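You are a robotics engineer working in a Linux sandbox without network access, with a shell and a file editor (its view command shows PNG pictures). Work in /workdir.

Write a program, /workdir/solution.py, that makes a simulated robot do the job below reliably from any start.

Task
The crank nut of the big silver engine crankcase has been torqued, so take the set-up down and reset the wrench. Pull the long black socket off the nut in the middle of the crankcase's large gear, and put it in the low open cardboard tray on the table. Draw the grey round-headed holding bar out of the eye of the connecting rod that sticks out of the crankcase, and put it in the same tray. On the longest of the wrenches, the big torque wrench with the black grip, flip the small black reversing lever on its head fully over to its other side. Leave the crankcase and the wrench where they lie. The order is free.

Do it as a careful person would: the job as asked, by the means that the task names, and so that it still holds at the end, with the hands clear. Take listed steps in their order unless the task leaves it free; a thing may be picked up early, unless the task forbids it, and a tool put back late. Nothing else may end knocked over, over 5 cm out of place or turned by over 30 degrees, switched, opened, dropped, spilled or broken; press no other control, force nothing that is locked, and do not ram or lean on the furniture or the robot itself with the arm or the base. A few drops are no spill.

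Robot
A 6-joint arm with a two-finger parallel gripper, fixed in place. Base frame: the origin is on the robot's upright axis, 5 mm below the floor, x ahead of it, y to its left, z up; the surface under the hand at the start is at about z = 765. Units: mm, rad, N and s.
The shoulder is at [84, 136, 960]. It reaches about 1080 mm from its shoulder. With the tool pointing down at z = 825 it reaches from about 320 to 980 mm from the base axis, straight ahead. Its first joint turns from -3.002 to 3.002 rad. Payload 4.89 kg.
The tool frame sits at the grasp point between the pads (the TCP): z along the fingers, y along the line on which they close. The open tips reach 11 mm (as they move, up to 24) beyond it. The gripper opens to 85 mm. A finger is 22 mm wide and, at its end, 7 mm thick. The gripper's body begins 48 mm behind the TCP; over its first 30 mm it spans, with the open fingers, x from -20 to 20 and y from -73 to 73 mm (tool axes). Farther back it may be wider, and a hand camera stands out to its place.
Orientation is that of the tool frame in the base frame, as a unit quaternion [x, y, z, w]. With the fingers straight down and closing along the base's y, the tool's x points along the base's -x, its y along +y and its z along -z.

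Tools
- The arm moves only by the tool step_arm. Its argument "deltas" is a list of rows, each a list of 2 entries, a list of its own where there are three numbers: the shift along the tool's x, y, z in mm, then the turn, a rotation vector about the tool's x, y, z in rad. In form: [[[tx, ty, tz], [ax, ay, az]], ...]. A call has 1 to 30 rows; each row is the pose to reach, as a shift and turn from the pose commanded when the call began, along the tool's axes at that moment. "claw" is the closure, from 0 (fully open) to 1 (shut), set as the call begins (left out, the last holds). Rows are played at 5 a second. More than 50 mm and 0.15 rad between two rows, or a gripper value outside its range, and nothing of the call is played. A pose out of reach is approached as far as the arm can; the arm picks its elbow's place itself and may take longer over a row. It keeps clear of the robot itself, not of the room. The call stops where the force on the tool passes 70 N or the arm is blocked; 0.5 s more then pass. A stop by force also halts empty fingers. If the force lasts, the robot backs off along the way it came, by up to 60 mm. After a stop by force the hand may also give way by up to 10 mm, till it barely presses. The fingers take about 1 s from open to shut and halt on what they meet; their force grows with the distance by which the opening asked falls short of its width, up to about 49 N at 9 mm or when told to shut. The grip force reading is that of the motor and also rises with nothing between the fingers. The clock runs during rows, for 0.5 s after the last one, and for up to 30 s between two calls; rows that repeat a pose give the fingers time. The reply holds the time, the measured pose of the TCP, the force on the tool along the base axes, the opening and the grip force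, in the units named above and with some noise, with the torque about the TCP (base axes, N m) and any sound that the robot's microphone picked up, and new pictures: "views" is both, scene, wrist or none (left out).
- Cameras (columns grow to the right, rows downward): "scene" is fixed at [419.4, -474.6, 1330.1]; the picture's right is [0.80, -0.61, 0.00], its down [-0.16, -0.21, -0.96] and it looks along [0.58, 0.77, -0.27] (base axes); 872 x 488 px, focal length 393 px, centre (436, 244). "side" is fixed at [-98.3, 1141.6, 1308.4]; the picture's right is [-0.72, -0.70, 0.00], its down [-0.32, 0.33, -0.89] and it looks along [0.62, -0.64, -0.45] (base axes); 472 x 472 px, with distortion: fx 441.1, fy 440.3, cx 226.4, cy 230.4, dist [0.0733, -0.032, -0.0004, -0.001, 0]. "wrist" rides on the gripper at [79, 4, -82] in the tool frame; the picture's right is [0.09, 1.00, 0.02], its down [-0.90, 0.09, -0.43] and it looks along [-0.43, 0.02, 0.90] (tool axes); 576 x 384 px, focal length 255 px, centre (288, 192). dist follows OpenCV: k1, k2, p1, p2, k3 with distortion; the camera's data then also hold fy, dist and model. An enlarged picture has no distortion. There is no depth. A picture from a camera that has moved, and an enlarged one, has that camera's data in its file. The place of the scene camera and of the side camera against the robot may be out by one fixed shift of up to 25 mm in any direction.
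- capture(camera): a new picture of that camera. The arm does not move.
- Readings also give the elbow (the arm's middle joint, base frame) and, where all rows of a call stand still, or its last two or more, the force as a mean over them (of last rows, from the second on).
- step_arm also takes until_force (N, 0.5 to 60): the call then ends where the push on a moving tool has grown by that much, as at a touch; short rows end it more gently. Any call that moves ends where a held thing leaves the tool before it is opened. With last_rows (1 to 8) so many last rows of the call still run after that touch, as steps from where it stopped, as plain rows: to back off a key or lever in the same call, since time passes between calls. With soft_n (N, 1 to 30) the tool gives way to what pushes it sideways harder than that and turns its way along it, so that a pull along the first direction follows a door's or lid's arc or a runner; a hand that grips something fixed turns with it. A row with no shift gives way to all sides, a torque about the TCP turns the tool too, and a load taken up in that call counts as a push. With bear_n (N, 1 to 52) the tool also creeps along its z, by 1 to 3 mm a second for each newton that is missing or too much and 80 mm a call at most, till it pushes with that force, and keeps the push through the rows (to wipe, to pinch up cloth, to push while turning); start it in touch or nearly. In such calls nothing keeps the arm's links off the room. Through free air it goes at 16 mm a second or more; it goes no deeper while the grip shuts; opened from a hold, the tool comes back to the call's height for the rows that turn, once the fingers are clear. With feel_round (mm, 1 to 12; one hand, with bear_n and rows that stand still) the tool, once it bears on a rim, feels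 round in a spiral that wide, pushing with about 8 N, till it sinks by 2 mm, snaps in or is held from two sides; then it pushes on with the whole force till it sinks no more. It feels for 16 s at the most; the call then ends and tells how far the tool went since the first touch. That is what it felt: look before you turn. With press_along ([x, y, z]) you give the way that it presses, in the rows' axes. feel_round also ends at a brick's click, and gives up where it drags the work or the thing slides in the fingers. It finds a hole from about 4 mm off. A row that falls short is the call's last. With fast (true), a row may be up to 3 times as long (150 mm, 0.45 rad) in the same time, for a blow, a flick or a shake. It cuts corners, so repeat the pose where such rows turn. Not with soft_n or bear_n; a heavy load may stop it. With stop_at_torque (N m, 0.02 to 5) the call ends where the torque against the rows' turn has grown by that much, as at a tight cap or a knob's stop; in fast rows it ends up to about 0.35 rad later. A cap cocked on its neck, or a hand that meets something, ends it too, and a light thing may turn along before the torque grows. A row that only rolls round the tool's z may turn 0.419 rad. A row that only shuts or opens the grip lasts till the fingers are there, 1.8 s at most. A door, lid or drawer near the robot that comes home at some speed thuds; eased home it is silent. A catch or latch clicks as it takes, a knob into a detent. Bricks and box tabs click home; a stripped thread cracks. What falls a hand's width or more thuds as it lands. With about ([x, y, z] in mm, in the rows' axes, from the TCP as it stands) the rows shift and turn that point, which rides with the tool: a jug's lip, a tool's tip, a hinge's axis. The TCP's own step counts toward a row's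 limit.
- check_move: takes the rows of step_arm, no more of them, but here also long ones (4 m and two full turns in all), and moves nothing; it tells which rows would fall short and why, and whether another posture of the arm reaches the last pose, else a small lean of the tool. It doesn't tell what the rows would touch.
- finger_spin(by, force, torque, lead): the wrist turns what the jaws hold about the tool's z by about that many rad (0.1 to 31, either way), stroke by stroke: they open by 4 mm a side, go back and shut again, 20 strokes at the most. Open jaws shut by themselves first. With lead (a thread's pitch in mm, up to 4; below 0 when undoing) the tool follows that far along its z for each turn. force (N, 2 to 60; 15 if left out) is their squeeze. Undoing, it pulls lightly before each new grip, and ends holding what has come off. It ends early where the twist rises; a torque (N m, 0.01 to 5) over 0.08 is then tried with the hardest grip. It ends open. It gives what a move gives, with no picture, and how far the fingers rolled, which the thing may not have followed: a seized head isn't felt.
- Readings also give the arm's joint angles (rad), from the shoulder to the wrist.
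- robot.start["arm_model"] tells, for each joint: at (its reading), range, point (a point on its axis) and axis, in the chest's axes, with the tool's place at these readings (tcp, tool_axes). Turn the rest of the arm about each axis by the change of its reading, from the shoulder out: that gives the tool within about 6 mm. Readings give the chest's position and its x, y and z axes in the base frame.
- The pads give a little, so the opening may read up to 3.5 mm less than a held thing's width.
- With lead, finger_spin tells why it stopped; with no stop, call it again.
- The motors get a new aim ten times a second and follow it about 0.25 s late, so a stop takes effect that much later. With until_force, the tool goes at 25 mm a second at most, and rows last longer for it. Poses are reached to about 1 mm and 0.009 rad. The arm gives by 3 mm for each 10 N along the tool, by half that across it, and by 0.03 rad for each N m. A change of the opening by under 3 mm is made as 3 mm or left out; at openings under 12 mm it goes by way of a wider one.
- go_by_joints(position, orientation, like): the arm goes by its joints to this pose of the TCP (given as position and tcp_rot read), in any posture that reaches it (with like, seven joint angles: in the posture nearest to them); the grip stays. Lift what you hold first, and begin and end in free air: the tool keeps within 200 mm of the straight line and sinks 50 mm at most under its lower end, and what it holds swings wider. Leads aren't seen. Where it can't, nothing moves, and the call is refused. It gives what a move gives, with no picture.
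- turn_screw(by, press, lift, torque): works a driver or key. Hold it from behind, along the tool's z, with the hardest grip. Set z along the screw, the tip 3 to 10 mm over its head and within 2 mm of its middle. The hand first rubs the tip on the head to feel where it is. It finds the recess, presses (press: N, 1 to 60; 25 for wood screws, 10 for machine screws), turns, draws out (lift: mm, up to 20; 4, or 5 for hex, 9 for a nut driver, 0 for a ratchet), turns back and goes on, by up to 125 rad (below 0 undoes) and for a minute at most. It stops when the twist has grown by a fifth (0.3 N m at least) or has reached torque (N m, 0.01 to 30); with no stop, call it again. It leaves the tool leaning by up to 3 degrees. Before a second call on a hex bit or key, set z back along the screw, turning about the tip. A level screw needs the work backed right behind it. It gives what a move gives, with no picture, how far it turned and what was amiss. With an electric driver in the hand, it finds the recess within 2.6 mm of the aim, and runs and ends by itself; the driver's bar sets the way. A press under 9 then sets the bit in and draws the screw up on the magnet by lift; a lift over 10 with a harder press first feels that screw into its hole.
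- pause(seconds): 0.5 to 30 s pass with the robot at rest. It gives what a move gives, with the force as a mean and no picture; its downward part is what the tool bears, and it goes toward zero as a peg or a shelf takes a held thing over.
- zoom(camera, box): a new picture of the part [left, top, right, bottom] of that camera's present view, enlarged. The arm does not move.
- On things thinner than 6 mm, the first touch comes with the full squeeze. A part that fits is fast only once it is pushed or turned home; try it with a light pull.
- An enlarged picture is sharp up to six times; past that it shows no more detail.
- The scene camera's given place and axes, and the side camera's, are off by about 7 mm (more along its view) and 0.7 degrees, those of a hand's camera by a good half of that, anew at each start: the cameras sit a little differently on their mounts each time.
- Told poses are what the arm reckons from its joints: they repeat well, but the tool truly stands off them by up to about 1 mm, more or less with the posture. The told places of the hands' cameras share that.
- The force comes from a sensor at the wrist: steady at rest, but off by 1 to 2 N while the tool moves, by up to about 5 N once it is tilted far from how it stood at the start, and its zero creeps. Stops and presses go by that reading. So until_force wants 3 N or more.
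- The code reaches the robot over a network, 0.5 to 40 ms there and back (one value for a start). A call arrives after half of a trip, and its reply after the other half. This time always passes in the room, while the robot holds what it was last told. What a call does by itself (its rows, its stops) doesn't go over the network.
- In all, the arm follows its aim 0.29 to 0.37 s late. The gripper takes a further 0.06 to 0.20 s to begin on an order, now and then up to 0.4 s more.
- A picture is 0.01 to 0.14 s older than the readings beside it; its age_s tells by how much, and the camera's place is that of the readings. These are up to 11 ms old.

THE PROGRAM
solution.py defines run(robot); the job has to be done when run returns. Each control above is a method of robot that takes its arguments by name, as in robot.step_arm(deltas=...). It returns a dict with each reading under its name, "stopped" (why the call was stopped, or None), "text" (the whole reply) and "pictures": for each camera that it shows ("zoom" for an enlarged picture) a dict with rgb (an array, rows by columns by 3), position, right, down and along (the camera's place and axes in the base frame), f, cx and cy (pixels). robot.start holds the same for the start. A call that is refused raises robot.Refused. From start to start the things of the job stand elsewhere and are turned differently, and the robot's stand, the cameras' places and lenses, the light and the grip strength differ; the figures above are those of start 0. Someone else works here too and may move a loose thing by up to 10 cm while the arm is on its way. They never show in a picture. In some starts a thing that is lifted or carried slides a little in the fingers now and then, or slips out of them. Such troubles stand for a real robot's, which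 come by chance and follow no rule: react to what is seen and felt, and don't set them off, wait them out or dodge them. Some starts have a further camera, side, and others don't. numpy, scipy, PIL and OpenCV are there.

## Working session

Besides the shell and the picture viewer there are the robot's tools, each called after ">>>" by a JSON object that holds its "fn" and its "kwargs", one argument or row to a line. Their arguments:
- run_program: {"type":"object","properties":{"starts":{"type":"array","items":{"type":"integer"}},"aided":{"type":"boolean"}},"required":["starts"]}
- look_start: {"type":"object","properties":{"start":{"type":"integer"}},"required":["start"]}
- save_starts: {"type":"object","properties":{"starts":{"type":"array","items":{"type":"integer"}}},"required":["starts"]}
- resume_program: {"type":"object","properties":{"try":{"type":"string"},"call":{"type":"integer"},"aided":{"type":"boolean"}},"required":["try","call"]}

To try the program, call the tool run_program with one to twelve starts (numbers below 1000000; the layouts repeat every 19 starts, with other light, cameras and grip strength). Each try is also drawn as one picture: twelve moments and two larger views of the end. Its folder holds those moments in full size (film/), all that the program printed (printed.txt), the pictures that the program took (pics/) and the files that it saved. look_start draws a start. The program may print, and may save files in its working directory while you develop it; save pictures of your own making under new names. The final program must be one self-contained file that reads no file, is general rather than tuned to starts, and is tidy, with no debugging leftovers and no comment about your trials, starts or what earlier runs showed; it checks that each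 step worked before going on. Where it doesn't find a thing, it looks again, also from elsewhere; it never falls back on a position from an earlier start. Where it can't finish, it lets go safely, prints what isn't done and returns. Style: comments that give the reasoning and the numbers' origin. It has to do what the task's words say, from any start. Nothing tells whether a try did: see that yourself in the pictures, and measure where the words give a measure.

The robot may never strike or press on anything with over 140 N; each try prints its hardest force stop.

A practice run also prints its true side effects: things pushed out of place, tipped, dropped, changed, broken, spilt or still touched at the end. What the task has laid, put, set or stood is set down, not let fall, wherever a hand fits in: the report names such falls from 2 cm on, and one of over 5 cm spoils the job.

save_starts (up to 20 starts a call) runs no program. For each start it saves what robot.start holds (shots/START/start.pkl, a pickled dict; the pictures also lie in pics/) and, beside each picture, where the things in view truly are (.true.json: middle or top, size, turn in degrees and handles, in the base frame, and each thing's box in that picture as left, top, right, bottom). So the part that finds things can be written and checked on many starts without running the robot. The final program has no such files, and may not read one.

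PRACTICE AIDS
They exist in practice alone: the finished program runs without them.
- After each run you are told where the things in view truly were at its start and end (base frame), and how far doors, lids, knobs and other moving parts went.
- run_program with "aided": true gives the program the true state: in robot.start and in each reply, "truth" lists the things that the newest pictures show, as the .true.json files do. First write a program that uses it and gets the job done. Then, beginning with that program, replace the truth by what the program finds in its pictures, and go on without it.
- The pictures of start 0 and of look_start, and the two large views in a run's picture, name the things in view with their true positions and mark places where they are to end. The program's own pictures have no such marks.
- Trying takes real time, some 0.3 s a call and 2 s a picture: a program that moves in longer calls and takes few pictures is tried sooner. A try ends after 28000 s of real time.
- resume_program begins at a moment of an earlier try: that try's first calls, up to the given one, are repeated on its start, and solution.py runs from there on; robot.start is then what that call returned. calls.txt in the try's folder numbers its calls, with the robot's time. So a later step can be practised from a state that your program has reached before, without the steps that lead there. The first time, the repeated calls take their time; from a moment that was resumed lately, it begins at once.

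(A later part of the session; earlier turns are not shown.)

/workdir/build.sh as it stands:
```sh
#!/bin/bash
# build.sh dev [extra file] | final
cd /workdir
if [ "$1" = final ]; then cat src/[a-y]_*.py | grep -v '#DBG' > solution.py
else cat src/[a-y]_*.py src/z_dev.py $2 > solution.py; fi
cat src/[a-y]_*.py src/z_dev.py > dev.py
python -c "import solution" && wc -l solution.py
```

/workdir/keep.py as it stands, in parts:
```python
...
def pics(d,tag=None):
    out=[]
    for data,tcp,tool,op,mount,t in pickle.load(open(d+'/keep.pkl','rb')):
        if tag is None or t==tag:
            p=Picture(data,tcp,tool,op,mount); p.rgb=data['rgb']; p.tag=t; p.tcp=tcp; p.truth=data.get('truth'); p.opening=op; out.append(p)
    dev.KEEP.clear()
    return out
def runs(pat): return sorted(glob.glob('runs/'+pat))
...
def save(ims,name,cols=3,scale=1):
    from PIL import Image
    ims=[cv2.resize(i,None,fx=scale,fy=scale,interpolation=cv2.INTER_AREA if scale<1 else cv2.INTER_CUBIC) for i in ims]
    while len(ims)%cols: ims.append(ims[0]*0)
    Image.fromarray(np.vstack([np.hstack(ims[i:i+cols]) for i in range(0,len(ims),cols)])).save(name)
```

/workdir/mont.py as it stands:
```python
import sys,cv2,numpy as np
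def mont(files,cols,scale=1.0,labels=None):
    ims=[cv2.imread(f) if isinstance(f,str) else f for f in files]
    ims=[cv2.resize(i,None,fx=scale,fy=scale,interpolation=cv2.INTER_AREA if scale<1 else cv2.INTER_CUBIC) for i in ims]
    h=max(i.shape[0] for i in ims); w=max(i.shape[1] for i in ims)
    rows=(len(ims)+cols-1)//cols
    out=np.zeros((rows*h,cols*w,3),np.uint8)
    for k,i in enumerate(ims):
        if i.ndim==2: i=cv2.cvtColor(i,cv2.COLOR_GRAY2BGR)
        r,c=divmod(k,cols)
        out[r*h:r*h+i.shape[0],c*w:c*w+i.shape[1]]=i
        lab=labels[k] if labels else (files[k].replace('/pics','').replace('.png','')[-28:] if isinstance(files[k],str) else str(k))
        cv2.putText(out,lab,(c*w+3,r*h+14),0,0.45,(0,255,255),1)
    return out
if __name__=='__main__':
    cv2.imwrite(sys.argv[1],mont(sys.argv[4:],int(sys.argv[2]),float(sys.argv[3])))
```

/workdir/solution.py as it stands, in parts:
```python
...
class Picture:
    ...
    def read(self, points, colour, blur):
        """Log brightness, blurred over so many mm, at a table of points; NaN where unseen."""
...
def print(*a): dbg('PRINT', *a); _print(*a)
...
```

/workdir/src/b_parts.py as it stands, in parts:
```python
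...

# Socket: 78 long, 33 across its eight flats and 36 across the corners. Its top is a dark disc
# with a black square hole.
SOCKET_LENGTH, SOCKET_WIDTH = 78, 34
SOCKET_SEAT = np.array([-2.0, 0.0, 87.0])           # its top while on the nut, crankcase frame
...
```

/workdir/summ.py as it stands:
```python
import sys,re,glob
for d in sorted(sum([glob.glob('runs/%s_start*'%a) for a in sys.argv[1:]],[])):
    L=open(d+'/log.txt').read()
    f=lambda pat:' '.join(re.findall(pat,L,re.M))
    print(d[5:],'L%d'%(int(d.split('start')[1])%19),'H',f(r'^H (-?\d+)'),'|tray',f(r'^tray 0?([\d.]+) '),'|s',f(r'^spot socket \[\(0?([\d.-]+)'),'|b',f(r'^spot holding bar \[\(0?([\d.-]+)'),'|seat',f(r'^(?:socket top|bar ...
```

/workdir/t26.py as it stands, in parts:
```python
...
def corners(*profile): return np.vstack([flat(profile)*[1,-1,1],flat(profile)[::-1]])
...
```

>>> {"fn": "run_program", "kwargs": {
  "starts": [481516,30014,2,2001,2021,103],
  "aided": true
}}

```text
start 481516: the program ran to its end; ended at 158 s after 84 calls; force stops 0; side effects: none; picture: runs/037_start481516/film.png
truly, at the start (base frame, mm): deep socket middle [758.0, 240.0, 952.0], turned -105.0 degrees; card tray top [368.0, 790.0, 755.0], turned -173.0 degrees; crank holding bar middle [762.0, 137.0, 890.0], turned -108.0 degrees; lube cap middle [526.0, 173.0, 843.0], turned 59.0 degrees; large starter gear middle [780.0, 231.0, 908.0], turned to 0.0 degrees (shut 0.0, open 360.0); assembly lube bottle middle [526.0, 173.0, 798.0], turned 59.0 degrees; connecting rod middle [772.0, 169.0, 868.0], turned to -12.3 degrees (shut 0.0, open 360.0); large torque wrench setting grip middle [574.0, 106.0, 770.0], turned to 0.0 degrees (shut 0.0, open 270.0); small idler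 gear middle [837.0, 258.0, 928.0], turned to -0.0 degrees (shut 0.0, open 360.0); crankshaft middle [798.0, 224.0, 867.0], turned to -0.2 degrees (shut 0.0, open 360.0); cam chain middle [730.0, 137.0, 800.0], turned to -3.1 degrees (shut -100.0, open 100.0); cam chain middle [751.0, 136.0, 810.0], turned to -5.5 degrees (shut -100.0, open 100.0); cam chain middle [775.0, 135.0, 821.0], turned to 1.4 degrees (shut -100.0, open 100.0); cam chain middle [801.0, 134.0, 834.0], turned to -1.5 degrees (shut -100.0, open 100.0); chain tensioner guide middle [827.0, 88.0, 866.0], turned to -0.0 degrees (shut 0.0, open 12.0); bottle cap middle [894.0, 38.0, 940.0], turned -31.0 degrees
truly, at the end (base frame, mm): deep socket middle [410.0, 822.0, 794.0], turned -23.0 degrees; card tray top [368.0, 790.0, 755.0], turned -173.0 degrees; crank holding bar middle [330.0, 778.0, 770.0], turned 7.0 degrees; large torque wrench reversing lever middle [718.0, 439.0, 778.0], turned to -0.0 degrees (shut 0.0, open 50.0); crank nut middle [773.0, 234.0, 922.0], turned -105.0 degrees; large starter gear middle [780.0, 231.0, 908.0], turned to 0.0 degrees (shut 0.0, open 360.0); connecting rod middle [772.0, 169.0, 868.0], turned to -12.3 degrees (shut 0.0, open 360.0); small idler gear middle [837.0, 258.0, 928.0], turned to -0.0 degrees (shut 0.0, open 360.0); chain tensioner guide middle [827.0, 88.0, 866.0], turned to -0.0 degrees (shut 0.0, open 12.0); crankshaft middle [798.0, 224.0, 867.0], turned to -0.2 degrees (shut 0.0, open 360.0); bottle cap middle [894.0, 38.0, 940.0], turned -31.0 degrees; cam chain middle [801.0, 134.0, 834.0], turned to -1.5 degrees (shut -100.0, open 100.0); cam chain middle [775.0, 135.0, 821.0], turned to 1.4 degrees (shut -100.0, open 100.0); cam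 chain middle [751.0, 136.0, 810.0], turned to -5.6 degrees (shut -100.0, open 100.0); cam chain middle [730.0, 137.0, 800.0], turned to -3.1 degrees (shut -100.0, open 100.0); lube cap middle [526.0, 173.0, 843.0], turned 59.0 degrees
truly, parts that move: large starter gear turns from 0 (shut) to 360 (open) degrees: 0 at the start, 0 to 0 on the way, 0 at the end; connecting rod turns from 0 (shut) to 360 (open) degrees: -12.3 at the start, -12.3 to -12.1 on the way, -12.3 at the end; large torque wrench setting grip turns from 0 (shut) to 270 (open) degrees: 0 at the start, 0 to 0 on the way, 0 at the end; small idler gear turns from 0 (shut) to 360 (open) degrees: -0 at the start, -0 to -0 on the way, -0 at the end; crankshaft turns from 0 (shut) to 360 (open) degrees: -0.2 at the start, -0.2 to -0.2 on the way, -0.2 at the end; cam chain turns from -100 (shut) to 100 (open) degrees: -3.1 at the start, -3.1 to -3.1 on the way, -3.1 at the end; cam chain turns from -100 (shut) to 100 (open) degrees: -5.5 at the start, -5.6 to -5.5 on the way, -5.6 at the end; cam chain turns from -100 (shut) to 100 (open) degrees: 1.4 at the start, 1.4 to 1.4 on the way, 1.4 at the end
Done: socket and bar are in the tray, and the lever is over.

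start 30014: the program ran to its end; ended at 161 s after 90 calls; force stops 0; side effects: none; picture: runs/037_start30014/film.png
truly, at the start (base frame, mm): deep socket middle [586.0, 650.0, 963.0], turned -69.0 degrees; card tray top [116.0, 578.0, 767.0], turned 38.0 degrees; crank holding bar middle [650.0, 568.0, 901.0], turned -73.0 degrees; large torque wrench reversing lever middle [437.0, 788.0, 789.0], turned to -0.0 degrees (shut 0.0, open 50.0)
truly, at the end (base frame, mm): deep socket middle [134.0, 627.0, 805.0], turned 14.0 degrees; card tray top [116.0, 578.0, 766.0], turned 38.0 degrees; crank holding bar middle [81.0, 548.0, 781.0], turned 39.0 degrees; large torque wrench reversing lever middle [437.0, 788.0, 789.0], turned to -0.0 degrees (shut 0.0, open 50.0); crank nut middle [602.0, 654.0, 933.0], turned -69.0 degrees; large starter gear middle [609.0, 655.0, 919.0], turned to 0.0 degrees (shut 0.0, open 360.0); connecting rod middle [639.0, 600.0, 879.0], turned to -12.3 degrees (shut 0.0, open 360.0); chain tensioner guide middle [731.0, 566.0, 877.0], turned to -0.0 degrees (shut 0.0, open 12.0); lid middle [398.0, 413.0, 978.0], turned 157.0 degrees; small idler gear middle [640.0, 711.0, 939.0], turned to -0.0 degrees (shut 0.0, open 360.0); crankshaft middle [628.0, 660.0, 878.0], turned to -0.2 degrees (shut 0.0, open 360.0); cam chain middle [683.0, 589.0, 844.0], turned to -1.5 degrees (shut -100.0, open 100.0); cam chain middle [661.0, 574.0, 832.0], turned to 1.4 degrees (shut -100.0, open 100.0); cam chain middle [641.0, 561.0, 821.0], turned to -5.6 degrees (shut -100.0, open 100.0); bottle cap middle [832.0, 571.0, 951.0], turned 2.0 degrees; cam chain middle [623.0, 550.0, 811.0], turned to -3.1 degrees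 (shut -100.0, open 100.0)
truly, parts that move: large torque wrench reversing lever turns from 0 (shut) to 50 (open) degrees: -0 at the start, -0 to -0 on the way, -0 at the end; large starter gear turns from 0 (shut) to 360 (open) degrees: 0 at the start, 0 to 0 on the way, 0 at the end; small idler gear turns from 0 (shut) to 360 (open) degrees: -0 at the start, -0 to -0 on the way, -0 at the end; crankshaft turns from 0 (shut) to 360 (open) degrees: -0.2 at the start, -0.2 to -0.2 on the way, -0.2 at the end; connecting rod turns from 0 (shut) to 360 (open) degrees: -12.3 at the start, -12.3 to -12.1 on the way, -12.3 at the end; cam chain turns from -100 (shut) to 100 (open) degrees: -1.5 at the start, -1.5 to -1.5 on the way, -1.5 at the end; cam chain turns from -100 (shut) to 100 (open) degrees: 1.4 at the start, 1.4 to 1.4 on the way, 1.4 at the end; chain tensioner guide turns from 0 (shut) to 12 (open) degrees: -0 at the start, -0 to -0 on the way, -0 at the end
Done: socket and bar are in the tray, and the lever is over.

start 2: the program ran to its end; ended at 152 s after 83 calls; force stops 0; side effects: none; picture: runs/037_start2/film.png
truly, at the start (base frame, mm): deep socket middle [245.0, -770.0, 964.0], turned 160.0 degrees; card tray top [664.0, -489.0, 767.0], turned -100.0 degrees; crank holding bar middle [141.0, -765.0, 902.0], turned 156.0 degrees; large torque wrench reversing lever middle [447.0, -748.0, 790.0], turned to -0.0 degrees (shut 0.0, open 50.0); large starter gear middle [234.0, -791.0, 920.0], turned to 0.0 degrees (shut 0.0, open 360.0); connecting rod middle [173.0, -778.0, 880.0], turned to -12.3 degrees (shut 0.0, open 360.0); large torque wrench setting grip middle [128.0, -575.0, 782.0], turned to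 0.0 degrees (shut 0.0, open 270.0); cam chain middle [145.0, -732.0, 812.0], turned to -3.1 degrees (shut -100.0, open 100.0); cam chain middle [142.0, -753.0, 822.0], turned to -5.5 degrees (shut -100.0, open 100.0); cam chain middle [139.0, -777.0, 833.0], turned to 1.4 degrees (shut -100.0, open 100.0); chain tensioner guide middle [87.0, -825.0, 878.0], turned to -0.0 degrees (shut 0.0, open 12.0); crankshaft middle [225.0, -809.0, 879.0], turned to -0.2 degrees (shut 0.0, open 360.0); small idler gear middle [256.0, -851.0, 940.0], turned to -0.0 degrees (shut 0.0, open 360.0); cam chain middle [135.0, -803.0, 845.0], turned to -1.5 degrees (shut -100.0, open 100.0); bottle cap middle [34.0, -923.0, 952.0], turned 172.0 degrees; hand guard bracket middle [335.0, -361.0, 812.0], turned 179.0 degrees
truly, at the end (base frame, mm): deep socket middle [682.0, -536.0, 806.0], turned -126.0 degrees; card tray top [664.0, -489.0, 767.0], turned -100.0 degrees; crank holding bar middle [671.0, -455.0, 782.0], turned -100.0 degrees; large torque wrench reversing lever middle [447.0, -748.0, 790.0], turned to -0.0 degrees (shut 0.0, open 50.0); crank nut middle [238.0, -784.0, 934.0], turned 160.0 degrees; large starter gear middle [234.0, -791.0, 920.0], turned to 0.0 degrees (shut 0.0, open 360.0); connecting rod middle [173.0, -778.0, 880.0], turned to -12.3 degrees (shut 0.0, open 360.0); small idler gear middle [256.0, -851.0, 940.0], turned to -0.0 degrees (shut 0.0, open 360.0); chain tensioner guide middle [87.0, -825.0, 878.0], turned to -0.0 degrees (shut 0.0, open 12.0); crankshaft middle [225.0, -809.0, 879.0], turned to -0.2 degrees (shut 0.0, open 360.0); cam chain middle [135.0, -803.0, 845.0], turned to -1.5 degrees (shut -100.0, open 100.0); cam chain middle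 [139.0, -777.0, 833.0], turned to 1.4 degrees (shut -100.0, open 100.0); cam chain middle [142.0, -753.0, 822.0], turned to -5.6 degrees (shut -100.0, open 100.0); cam chain middle [145.0, -732.0, 812.0], turned to -3.1 degrees (shut -100.0, open 100.0); bottle cap middle [34.0, -923.0, 952.0], turned 172.0 degrees; large torque wrench setting grip middle [128.0, -575.0, 782.0], turned to 0.0 degrees (shut 0.0, open 270.0)
truly, parts that move: large torque wrench reversing lever turns from 0 (shut) to 50 (open) degrees: -0 at the start, -0 to -0 on the way, -0 at the end; large starter gear turns from 0 (shut) to 360 (open) degrees: 0 at the start, 0 to 0 on the way, 0 at the end; connecting rod turns from 0 (shut) to 360 (open) degrees: -12.3 at the start, -12.3 to -12.3 on the way, -12.3 at the end; large torque wrench setting grip turns from 0 (shut) to 270 (open) degrees: 0 at the start, 0 to 0 on the way, 0 at the end; cam chain turns from -100 (shut) to 100 (open) degrees: -3.1 at the start, -3.1 to -3.1 on the way, -3.1 at the end; cam chain turns from -100 (shut) to 100 (open) degrees: -5.5 at the start, -5.6 to -5.5 on the way, -5.6 at the end; cam chain turns from -100 (shut) to 100 (open) degrees: 1.4 at the start, 1.4 to 1.4 on the way, 1.4 at the end; chain tensioner guide turns from 0 (shut) to 12 (open) degrees: -0 at the start, -0 to -0 on the way, -0 at the end
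Done: socket and bar are in the tray, and the lever is over.

start 2001: the program ran to its end; ended at 162 s after 87 calls; force stops 0; side effects: none; picture: runs/037_start2001/film.png
truly, at the start (base frame, mm): deep socket middle [828.0, 134.0, 960.0], turned -114.0 degrees; card tray top [523.0, 612.0, 764.0], turned 152.0 degrees; crank holding bar middle [816.0, 31.0, 898.0], turned -118.0 degrees; large torque wrench reversing lever middle [820.0, 337.0, 786.0], turned to -0.0 degrees (shut 0.0, open 50.0); funnel middle [464.0, 322.0, 822.0], turned -140.0 degrees; low cardboard tray middle [523.0, 612.0, 786.0], turned 152.0 degrees
truly, at the end (base frame, mm): deep socket middle [573.0, 611.0, 803.0], turned -54.0 degrees; card tray top [523.0, 612.0, 764.0], turned 152.0 degrees; crank holding bar middle [480.0, 629.0, 779.0], turned -29.0 degrees; large torque wrench reversing lever middle [820.0, 337.0, 786.0], turned to -0.0 degrees (shut 0.0, open 50.0); crank nut middle [842.0, 126.0, 930.0], turned -114.0 degrees; large starter gear middle [848.0, 122.0, 916.0], turned to 0.0 degrees (shut 0.0, open 360.0); connecting rod middle [831.0, 61.0, 877.0], turned to -12.3 degrees (shut 0.0, open 360.0); bottle cap middle [921.0, -78.0, 948.0], turned -52.0 degrees; chain tensioner guide middle [872.0, -27.0, 874.0], turned to -0.0 degrees (shut 0.0, open 12.0); small idler gear middle [910.0, 139.0, 937.0], turned to -0.0 degrees (shut 0.0, open 360.0); crankshaft middle [866.0, 112.0, 876.0], turned to -0.2 degrees (shut 0.0, open 360.0); cam chain middle [854.0, 22.0, 842.0], turned to -1.5 degrees (shut -100.0, open 100.0); cam chain middle [828.0, 27.0, 830.0], turned to 1.4 degrees (shut -100.0, open 100.0); cam chain middle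 [805.0, 33.0, 818.0], turned to -5.6 degrees (shut -100.0, open 100.0); cam chain middle [784.0, 37.0, 808.0], turned to -3.1 degrees (shut -100.0, open 100.0); iced tea bottle middle [921.0, -78.0, 857.0], turned -52.0 degrees
truly, parts that move: large torque wrench reversing lever turns from 0 (shut) to 50 (open) degrees: -0 at the start, -0 to -0 on the way, -0 at the end; large starter gear turns from 0 (shut) to 360 (open) degrees: 0 at the start, 0 to 0 on the way, 0 at the end; small idler gear turns from 0 (shut) to 360 (open) degrees: -0 at the start, -0 to -0 on the way, -0 at the end; crankshaft turns from 0 (shut) to 360 (open) degrees: -0.2 at the start, -0.2 to -0.2 on the way, -0.2 at the end; connecting rod turns from 0 (shut) to 360 (open) degrees: -12.3 at the start, -12.3 to -12.2 on the way, -12.3 at the end; cam chain turns from -100 (shut) to 100 (open) degrees: -1.5 at the start, -1.5 to -1.5 on the way, -1.5 at the end; chain tensioner guide turns from 0 (shut) to 12 (open) degrees: -0 at the start, -0 to -0 on the way, -0 at the end; cam chain turns from -100 (shut) to 100 (open) degrees: 1.4 at the start, 1.4 to 1.4 on the way, 1.4 at the end
Done: socket and bar are in the tray, and the lever is over.

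start 2021: the program ran to its end; ended at 153 s after 81 calls; force stops 0; side effects: none; picture: runs/037_start2021/film.png
truly, at the start (base frame, mm): deep socket middle [817.0, 234.0, 962.0], turned -106.0 degrees; card tray top [496.0, 566.0, 765.0], turned -91.0 degrees; crank holding bar middle [819.0, 130.0, 900.0], turned -110.0 degrees; large torque wrench reversing lever middle [781.0, 434.0, 788.0], turned to -0.0 degrees (shut 0.0, open 50.0)
truly, at the end (base frame, mm): deep socket middle [541.0, 591.0, 804.0], turned -24.0 degrees; card tray top [496.0, 566.0, 765.0], turned -91.0 degrees; crank holding bar middle [451.0, 565.0, 780.0], turned -2.0 degrees; large torque wrench reversing lever middle [781.0, 434.0, 788.0], turned to -0.0 degrees (shut 0.0, open 50.0); crank nut middle [832.0, 228.0, 931.0], turned -106.0 degrees; large starter gear middle [838.0, 225.0, 917.0], turned to 0.0 degrees (shut 0.0, open 360.0); connecting rod middle [829.0, 162.0, 878.0], turned to -12.3 degrees (shut 0.0, open 360.0); small idler gear middle [896.0, 250.0, 938.0], turned to -0.0 degrees (shut 0.0, open 360.0); chain tensioner guide middle [882.0, 80.0, 876.0], turned to -0.0 degrees (shut 0.0, open 12.0); crankshaft middle [856.0, 217.0, 877.0], turned to -0.2 degrees (shut 0.0, open 360.0); cam chain middle [858.0, 127.0, 843.0], turned to -1.5 degrees (shut -100.0, open 100.0); cam chain middle [831.0, 128.0, 831.0], turned to 1.4 degrees (shut -100.0, open 100.0); cam chain middle [807.0, 130.0, 819.0], turned to -5.6 degrees (shut -100.0, open 100.0); cam chain middle [786.0, 132.0, 810.0], turned to -3.1 degrees (shut -100.0, open 100.0); bottle cap middle [975.0, 26.0, 950.0], turned -106.0 degrees; large torque wrench setting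 grip middle [630.0, 104.0, 780.0], turned to 0.0 degrees (shut 0.0, open 270.0)
truly, parts that move: large torque wrench reversing lever turns from 0 (shut) to 50 (open) degrees: -0 at the start, -0 to -0 on the way, -0 at the end; large starter gear turns from 0 (shut) to 360 (open) degrees: 0 at the start, 0 to 0 on the way, 0 at the end; small idler gear turns from 0 (shut) to 360 (open) degrees: -0 at the start, -0 to -0 on the way, -0 at the end; crankshaft turns from 0 (shut) to 360 (open) degrees: -0.2 at the start, -0.2 to -0.2 on the way, -0.2 at the end; connecting rod turns from 0 (shut) to 360 (open) degrees: -12.3 at the start, -12.3 to -12.3 on the way, -12.3 at the end; cam chain turns from -100 (shut) to 100 (open) degrees: -1.5 at the start, -1.5 to -1.5 on the way, -1.5 at the end; cam chain turns from -100 (shut) to 100 (open) degrees: 1.4 at the start, 1.4 to 1.4 on the way, 1.4 at the end; chain tensioner guide turns from 0 (shut) to 12 (open) degrees: -0 at the start, -0 to -0 on the way, -0 at the end
Done: socket and bar are in the tray, and the lever is over.

start 103: the program ran to its end; ended at 160 s after 87 calls; force stops 0; side effects: none; picture: runs/037_start103/film.png
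truly, at the start (base frame, mm): deep socket middle [435.0, 720.0, 952.0], turned -63.0 degrees; card tray top [37.0, 630.0, 756.0], turned -24.0 degrees; crank holding bar middle [508.0, 646.0, 890.0], turned -66.0 degrees; large torque wrench reversing lever middle [272.0, 840.0, 778.0], turned to -0.0 degrees (shut 0.0, open 50.0); lid middle [267.0, 392.0, 967.0], turned 79.0 degrees; low cardboard tray middle [37.0, 630.0, 777.0], turned -24.0 degrees
truly, at the end (base frame, mm): deep socket middle [86.0, 639.0, 795.0], turned -56.0 degrees; card tray top [37.0, 630.0, 756.0], turned -24.0 degrees; crank holding bar middle [0.0, 653.0, 770.0], turned -25.0 degrees; large torque wrench reversing lever middle [272.0, 840.0, 778.0], turned to -0.0 degrees (shut 0.0, open 50.0); crank nut middle [450.0, 726.0, 922.0], turned -63.0 degrees; large starter gear middle [457.0, 728.0, 908.0], turned to 0.0 degrees (shut 0.0, open 360.0); connecting rod middle [494.0, 677.0, 868.0], turned to -12.3 degrees (shut 0.0, open 360.0); chain tensioner guide middle [589.0, 654.0, 866.0], turned to -0.0 degrees (shut 0.0, open 12.0); small idler gear middle [482.0, 787.0, 928.0], turned to -0.0 degrees (shut 0.0, open 360.0); crankshaft middle [476.0, 735.0, 868.0], turned to -0.2 degrees (shut 0.0, open 360.0); cam chain middle [539.0, 671.0, 834.0], turned to -1.5 degrees (shut -100.0, open 100.0); cam chain middle [519.0, 654.0, 821.0], turned to 1.4 degrees (shut -100.0, open 100.0); cam chain middle [500.0, 638.0, 810.0], turned to -5.6 degrees (shut -100.0, open 100.0); cam chain middle [483.0, 625.0, 800.0], turned to -3.1 degrees (shut -100.0, open 100.0); bottle cap middle [691.0, 693.0, 940.0], turned -38.0 degrees; lid middle [267.0, 392.0, 967.0], turned 79.0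 degrees
truly, parts that move: large torque wrench reversing lever turns from 0 (shut) to 50 (open) degrees: -0 at the start, -0 to -0 on the way, -0 at the end; large starter gear turns from 0 (shut) to 360 (open) degrees: 0 at the start, 0 to 0 on the way, 0 at the end; small idler gear turns from 0 (shut) to 360 (open) degrees: -0 at the start, -0 to -0 on the way, -0 at the end; crankshaft turns from 0 (shut) to 360 (open) degrees: -0.2 at the start, -0.2 to -0.2 on the way, -0.2 at the end; connecting rod turns from 0 (shut) to 360 (open) degrees: -12.3 at the start, -12.3 to -11.9 on the way, -12.3 at the end; cam chain turns from -100 (shut) to 100 (open) degrees: -1.5 at the start, -1.5 to -1.5 on the way, -1.5 at the end; cam chain turns from -100 (shut) to 100 (open) degrees: 1.4 at the start, 1.4 to 1.4 on the way, 1.4 at the end; chain tensioner guide turns from 0 (shut) to 12 (open) degrees: -0 at the start, -0 to -0 on the way, -0 at the end
Done: socket and bar are in the tray, and the lever is over.
```

```bash
cd /workdir && python summ.py 037; for d in runs/037_start*; do echo -n "$(basename $d) $(grep -m1 "'claw': 1.0" $d/log.txt | sed -E 's/.* F (.*) w ([0-9.]+) g ([0-9.]+).*/\1 \2 \3/'); "; grep -m1 "check case" $d/log.txt; done; python summ.py 024 025 | grep -o "L[0-9]* \|chk [^|]*" | paste - - | tr '\n' ';'; cat keep.py
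```

```text
037_start103 L8 H 63 89 35 |tray .52 .49 .53 .50 .57 |s .51 .5 .51 |b .55 |seat .61 .87 .15 .39 |chk .68 .63 |head  |lev  |g ['92']  
037_start2 L2 H 59 94 37 |tray .54 .53 .56 .57 .58 |s .61 .58 .61 |b .48 |seat .64 .86 .13 .37 |chk .79 .71 |head  |lev  |g ['79']  
037_start2001 L6 H 59 81 35 |tray .56 .57 .57 .58 .56 |s .66 .63 .64 |b .51 |seat .60 .91 .14 .41 |chk .79 .75 |head  |lev  |g ['91']  
037_start2021 L7 H 59 81 33 |tray .53 .51 .54 .53 .54 |s .64 .62 .63 |b .61 |seat .61 .89 .15 .38 |chk .77 .77 |head  |lev  |g ['94']  
037_start30014 L13 H 59 90 35 |tray .56 .53 .61 .57 .60 |s .61 .59 .63 |b .35 |seat .61 .90 .10 .42 |chk .59 .70 |head  |lev  |g ['39']  
037_start481516 L18 H 59 79 31 |tray .63 .62 .62 .62 .62 |s .64 .64 .63 |b .56 |seat .58 .88 .14 .38 |chk .77 .72 |head  |lev  |g ['87']  
037_start103 [3.6, -4.5, 1.5] 32.70 92.50; check case 0.68 [0.31 0.17 0.   0.  ]
037_start2 [-4.4, -1.8, 1.9] 32.90 79.90; check case 0.79 [0.8  0.16 0.   0.  ]
037_start2001 [-0.5, -4.7, 2.2] 32.70 91.30; check case 0.79 [0.2  0.83 0.   0.  ]
037_start2021 [0.1, -2.3, 1.6] 33.50 94.50; check case 0.77 [0.75 0.27 0.   0.  ]
037_start30014 [2.7, -3.2, 1.5] 33.20 39.00; check case 0.59 [0.39 0.17 0.   0.  ]
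037_start481516 [2.5, -1.1, 0.9] 32.80 87.00; check case 0.77 [ 1.   -0.14  0.    0.  ]
L6 	chk .75 .76 ;L7 	chk .44 .74 ;L8 	chk .44 .70 ;L9 	chk .59 .72 ;L10 	chk .49 .76 ;L11 	chk .45 .66 ;L12 	chk .62 .74 ;L13 	chk .55 .67 ;L14 	chk .68 .76 ;L15 	chk .56 .75 ;L16 	chk .52 .76 ;L17 	chk .49 .74 ;L18 	chk .45 .71 ;L0 	chk .64 .74 ;L1 	chk .47 .72 ;L2 	chk .48 .74 ;L3 	chk .48 .62 ;L4 	chk .56 .61 ;L5 	chk .50 .63 ;L6 	chk .55 .79 ;L7 	chk .58 .75 ;L8 	chk .49 .55 ;L9 	chk .52 .71 ;L10 	chk .57 .75 ;import pickle,glob,numpy as np,cv2,importlib
import dev
from dev import *
from mont import mont
import builtins; print=builtins.print
def pics(d,tag=None):
    out=[]
    for data,tcp,tool,op,mount,t in pickle.load(open(d+'/keep.pkl','rb')):
        if tag is None or t==tag:
            p=Picture(data,tcp,tool,op,mount); p.rgb=data['rgb']; p.tag=t; p.tcp=tcp; p.truth=data.get('truth'); p.opening=op; out.append(p)
    dev.KEEP.clear()
    return out
def runs(pat): return sorted(glob.glob('runs/'+pat))
def draw(p,pts,col=(255,0,0),im=None,r=1):
    im=p.rgb.copy() if im is None else im
    for u,v in p.pixels(np.reshape(pts,(-1,3))): cv2.circle(im,(int(round(u)),int(round(v))),r,col,-1)
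    return im
def save(ims,name,cols=3,scale=1):
    from PIL import Image
    ims=[cv2.resize(i,None,fx=scale,fy=scale,interpolation=cv2.INTER_AREA if scale<1 else cv2.INTER_CUBIC) for i in ims]
    while len(ims)%cols: ims.append(ims[0]*0)
    Image.fromarray(np.vstack([np.hstack(ims[i:i+cols]) for i in range(0,len(ims),cols)])).save(name)
```

```bash
cd /workdir && python - <<'E'
from keep import *
ims=[]
for d in runs('037_start*')[:6]:
    ps=pics(d,'check_case')
    ims.append(cv2.resize(ps[1].rgb,(576,384)))
save(ims,'v/held2.png',3,0.75)
E
cp -r src parts/src_v6 && ./build.sh final && cp solution.py parts/final_v2.py && awk 'length>120' solution.py | wc -l && grep -n "dbg\|TAG\|KEEP\|open(" solution.py; python -m pyflakes solution.py 2>/dev/null
```

```text
1174 solution.py
0
```

View /workdir/v/held2.png

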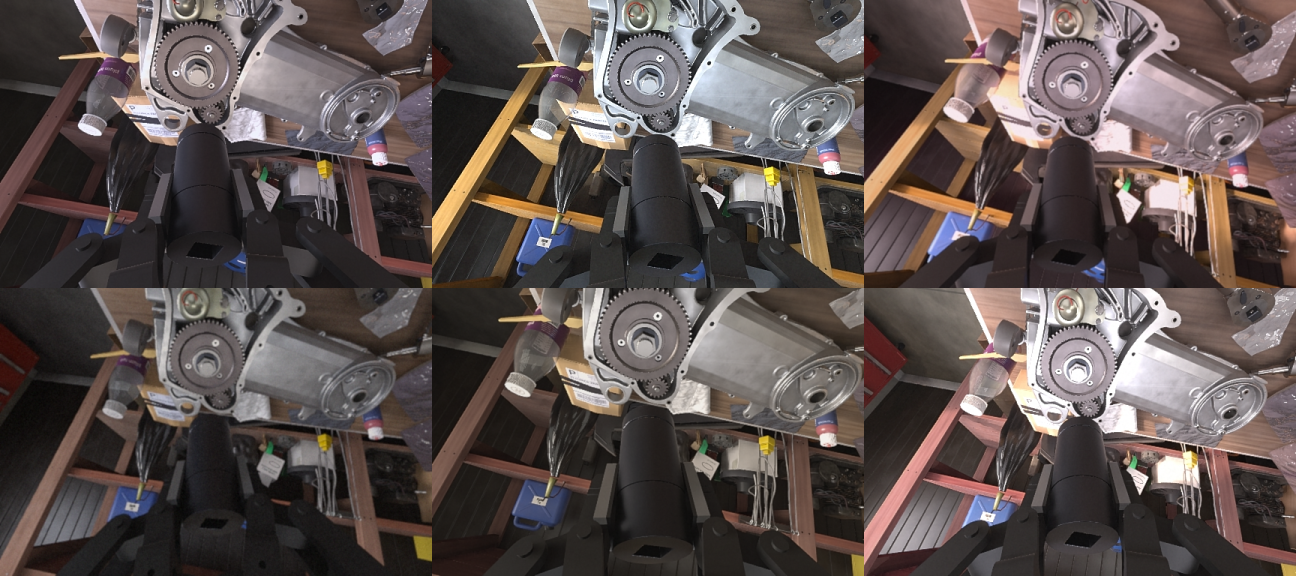

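```bash
cd /workdir && python - <<'E'
p='src/b_parts.py'; s=open(p).read()
old="""# Socket: 78 long, 33 across its eight flats and 36 across the corners. Its top is a dark disc
# with a black square hole.
"""
new="""# Socket: 78 long. It looks round, but the jaws read 33 across flats and 36 across corners.
# Its top is a dark disc with a black square hole.
"""
assert old in s
open(p,'w').write(s.replace(old,new))
E
rm -r parts/src_v6; cp -r src parts/src_v6 && ./build.sh final && cp solution.py parts/final_v2.py && python -c "print([(s,s%19) for s in range(40001,40020)])"
```

```text
1174 solution.py
[(40001, 6), (40002, 7), (40003, 8), (40004, 9), (40005, 10), (40006, 11), (40007, 12), (40008, 13), (40009, 14), (40010, 15), (40011, 16), (40012, 17), (40013, 18), (40014, 0), (40015, 1), (40016, 2), (40017, 3), (40018, 4), (40019, 5)]
```

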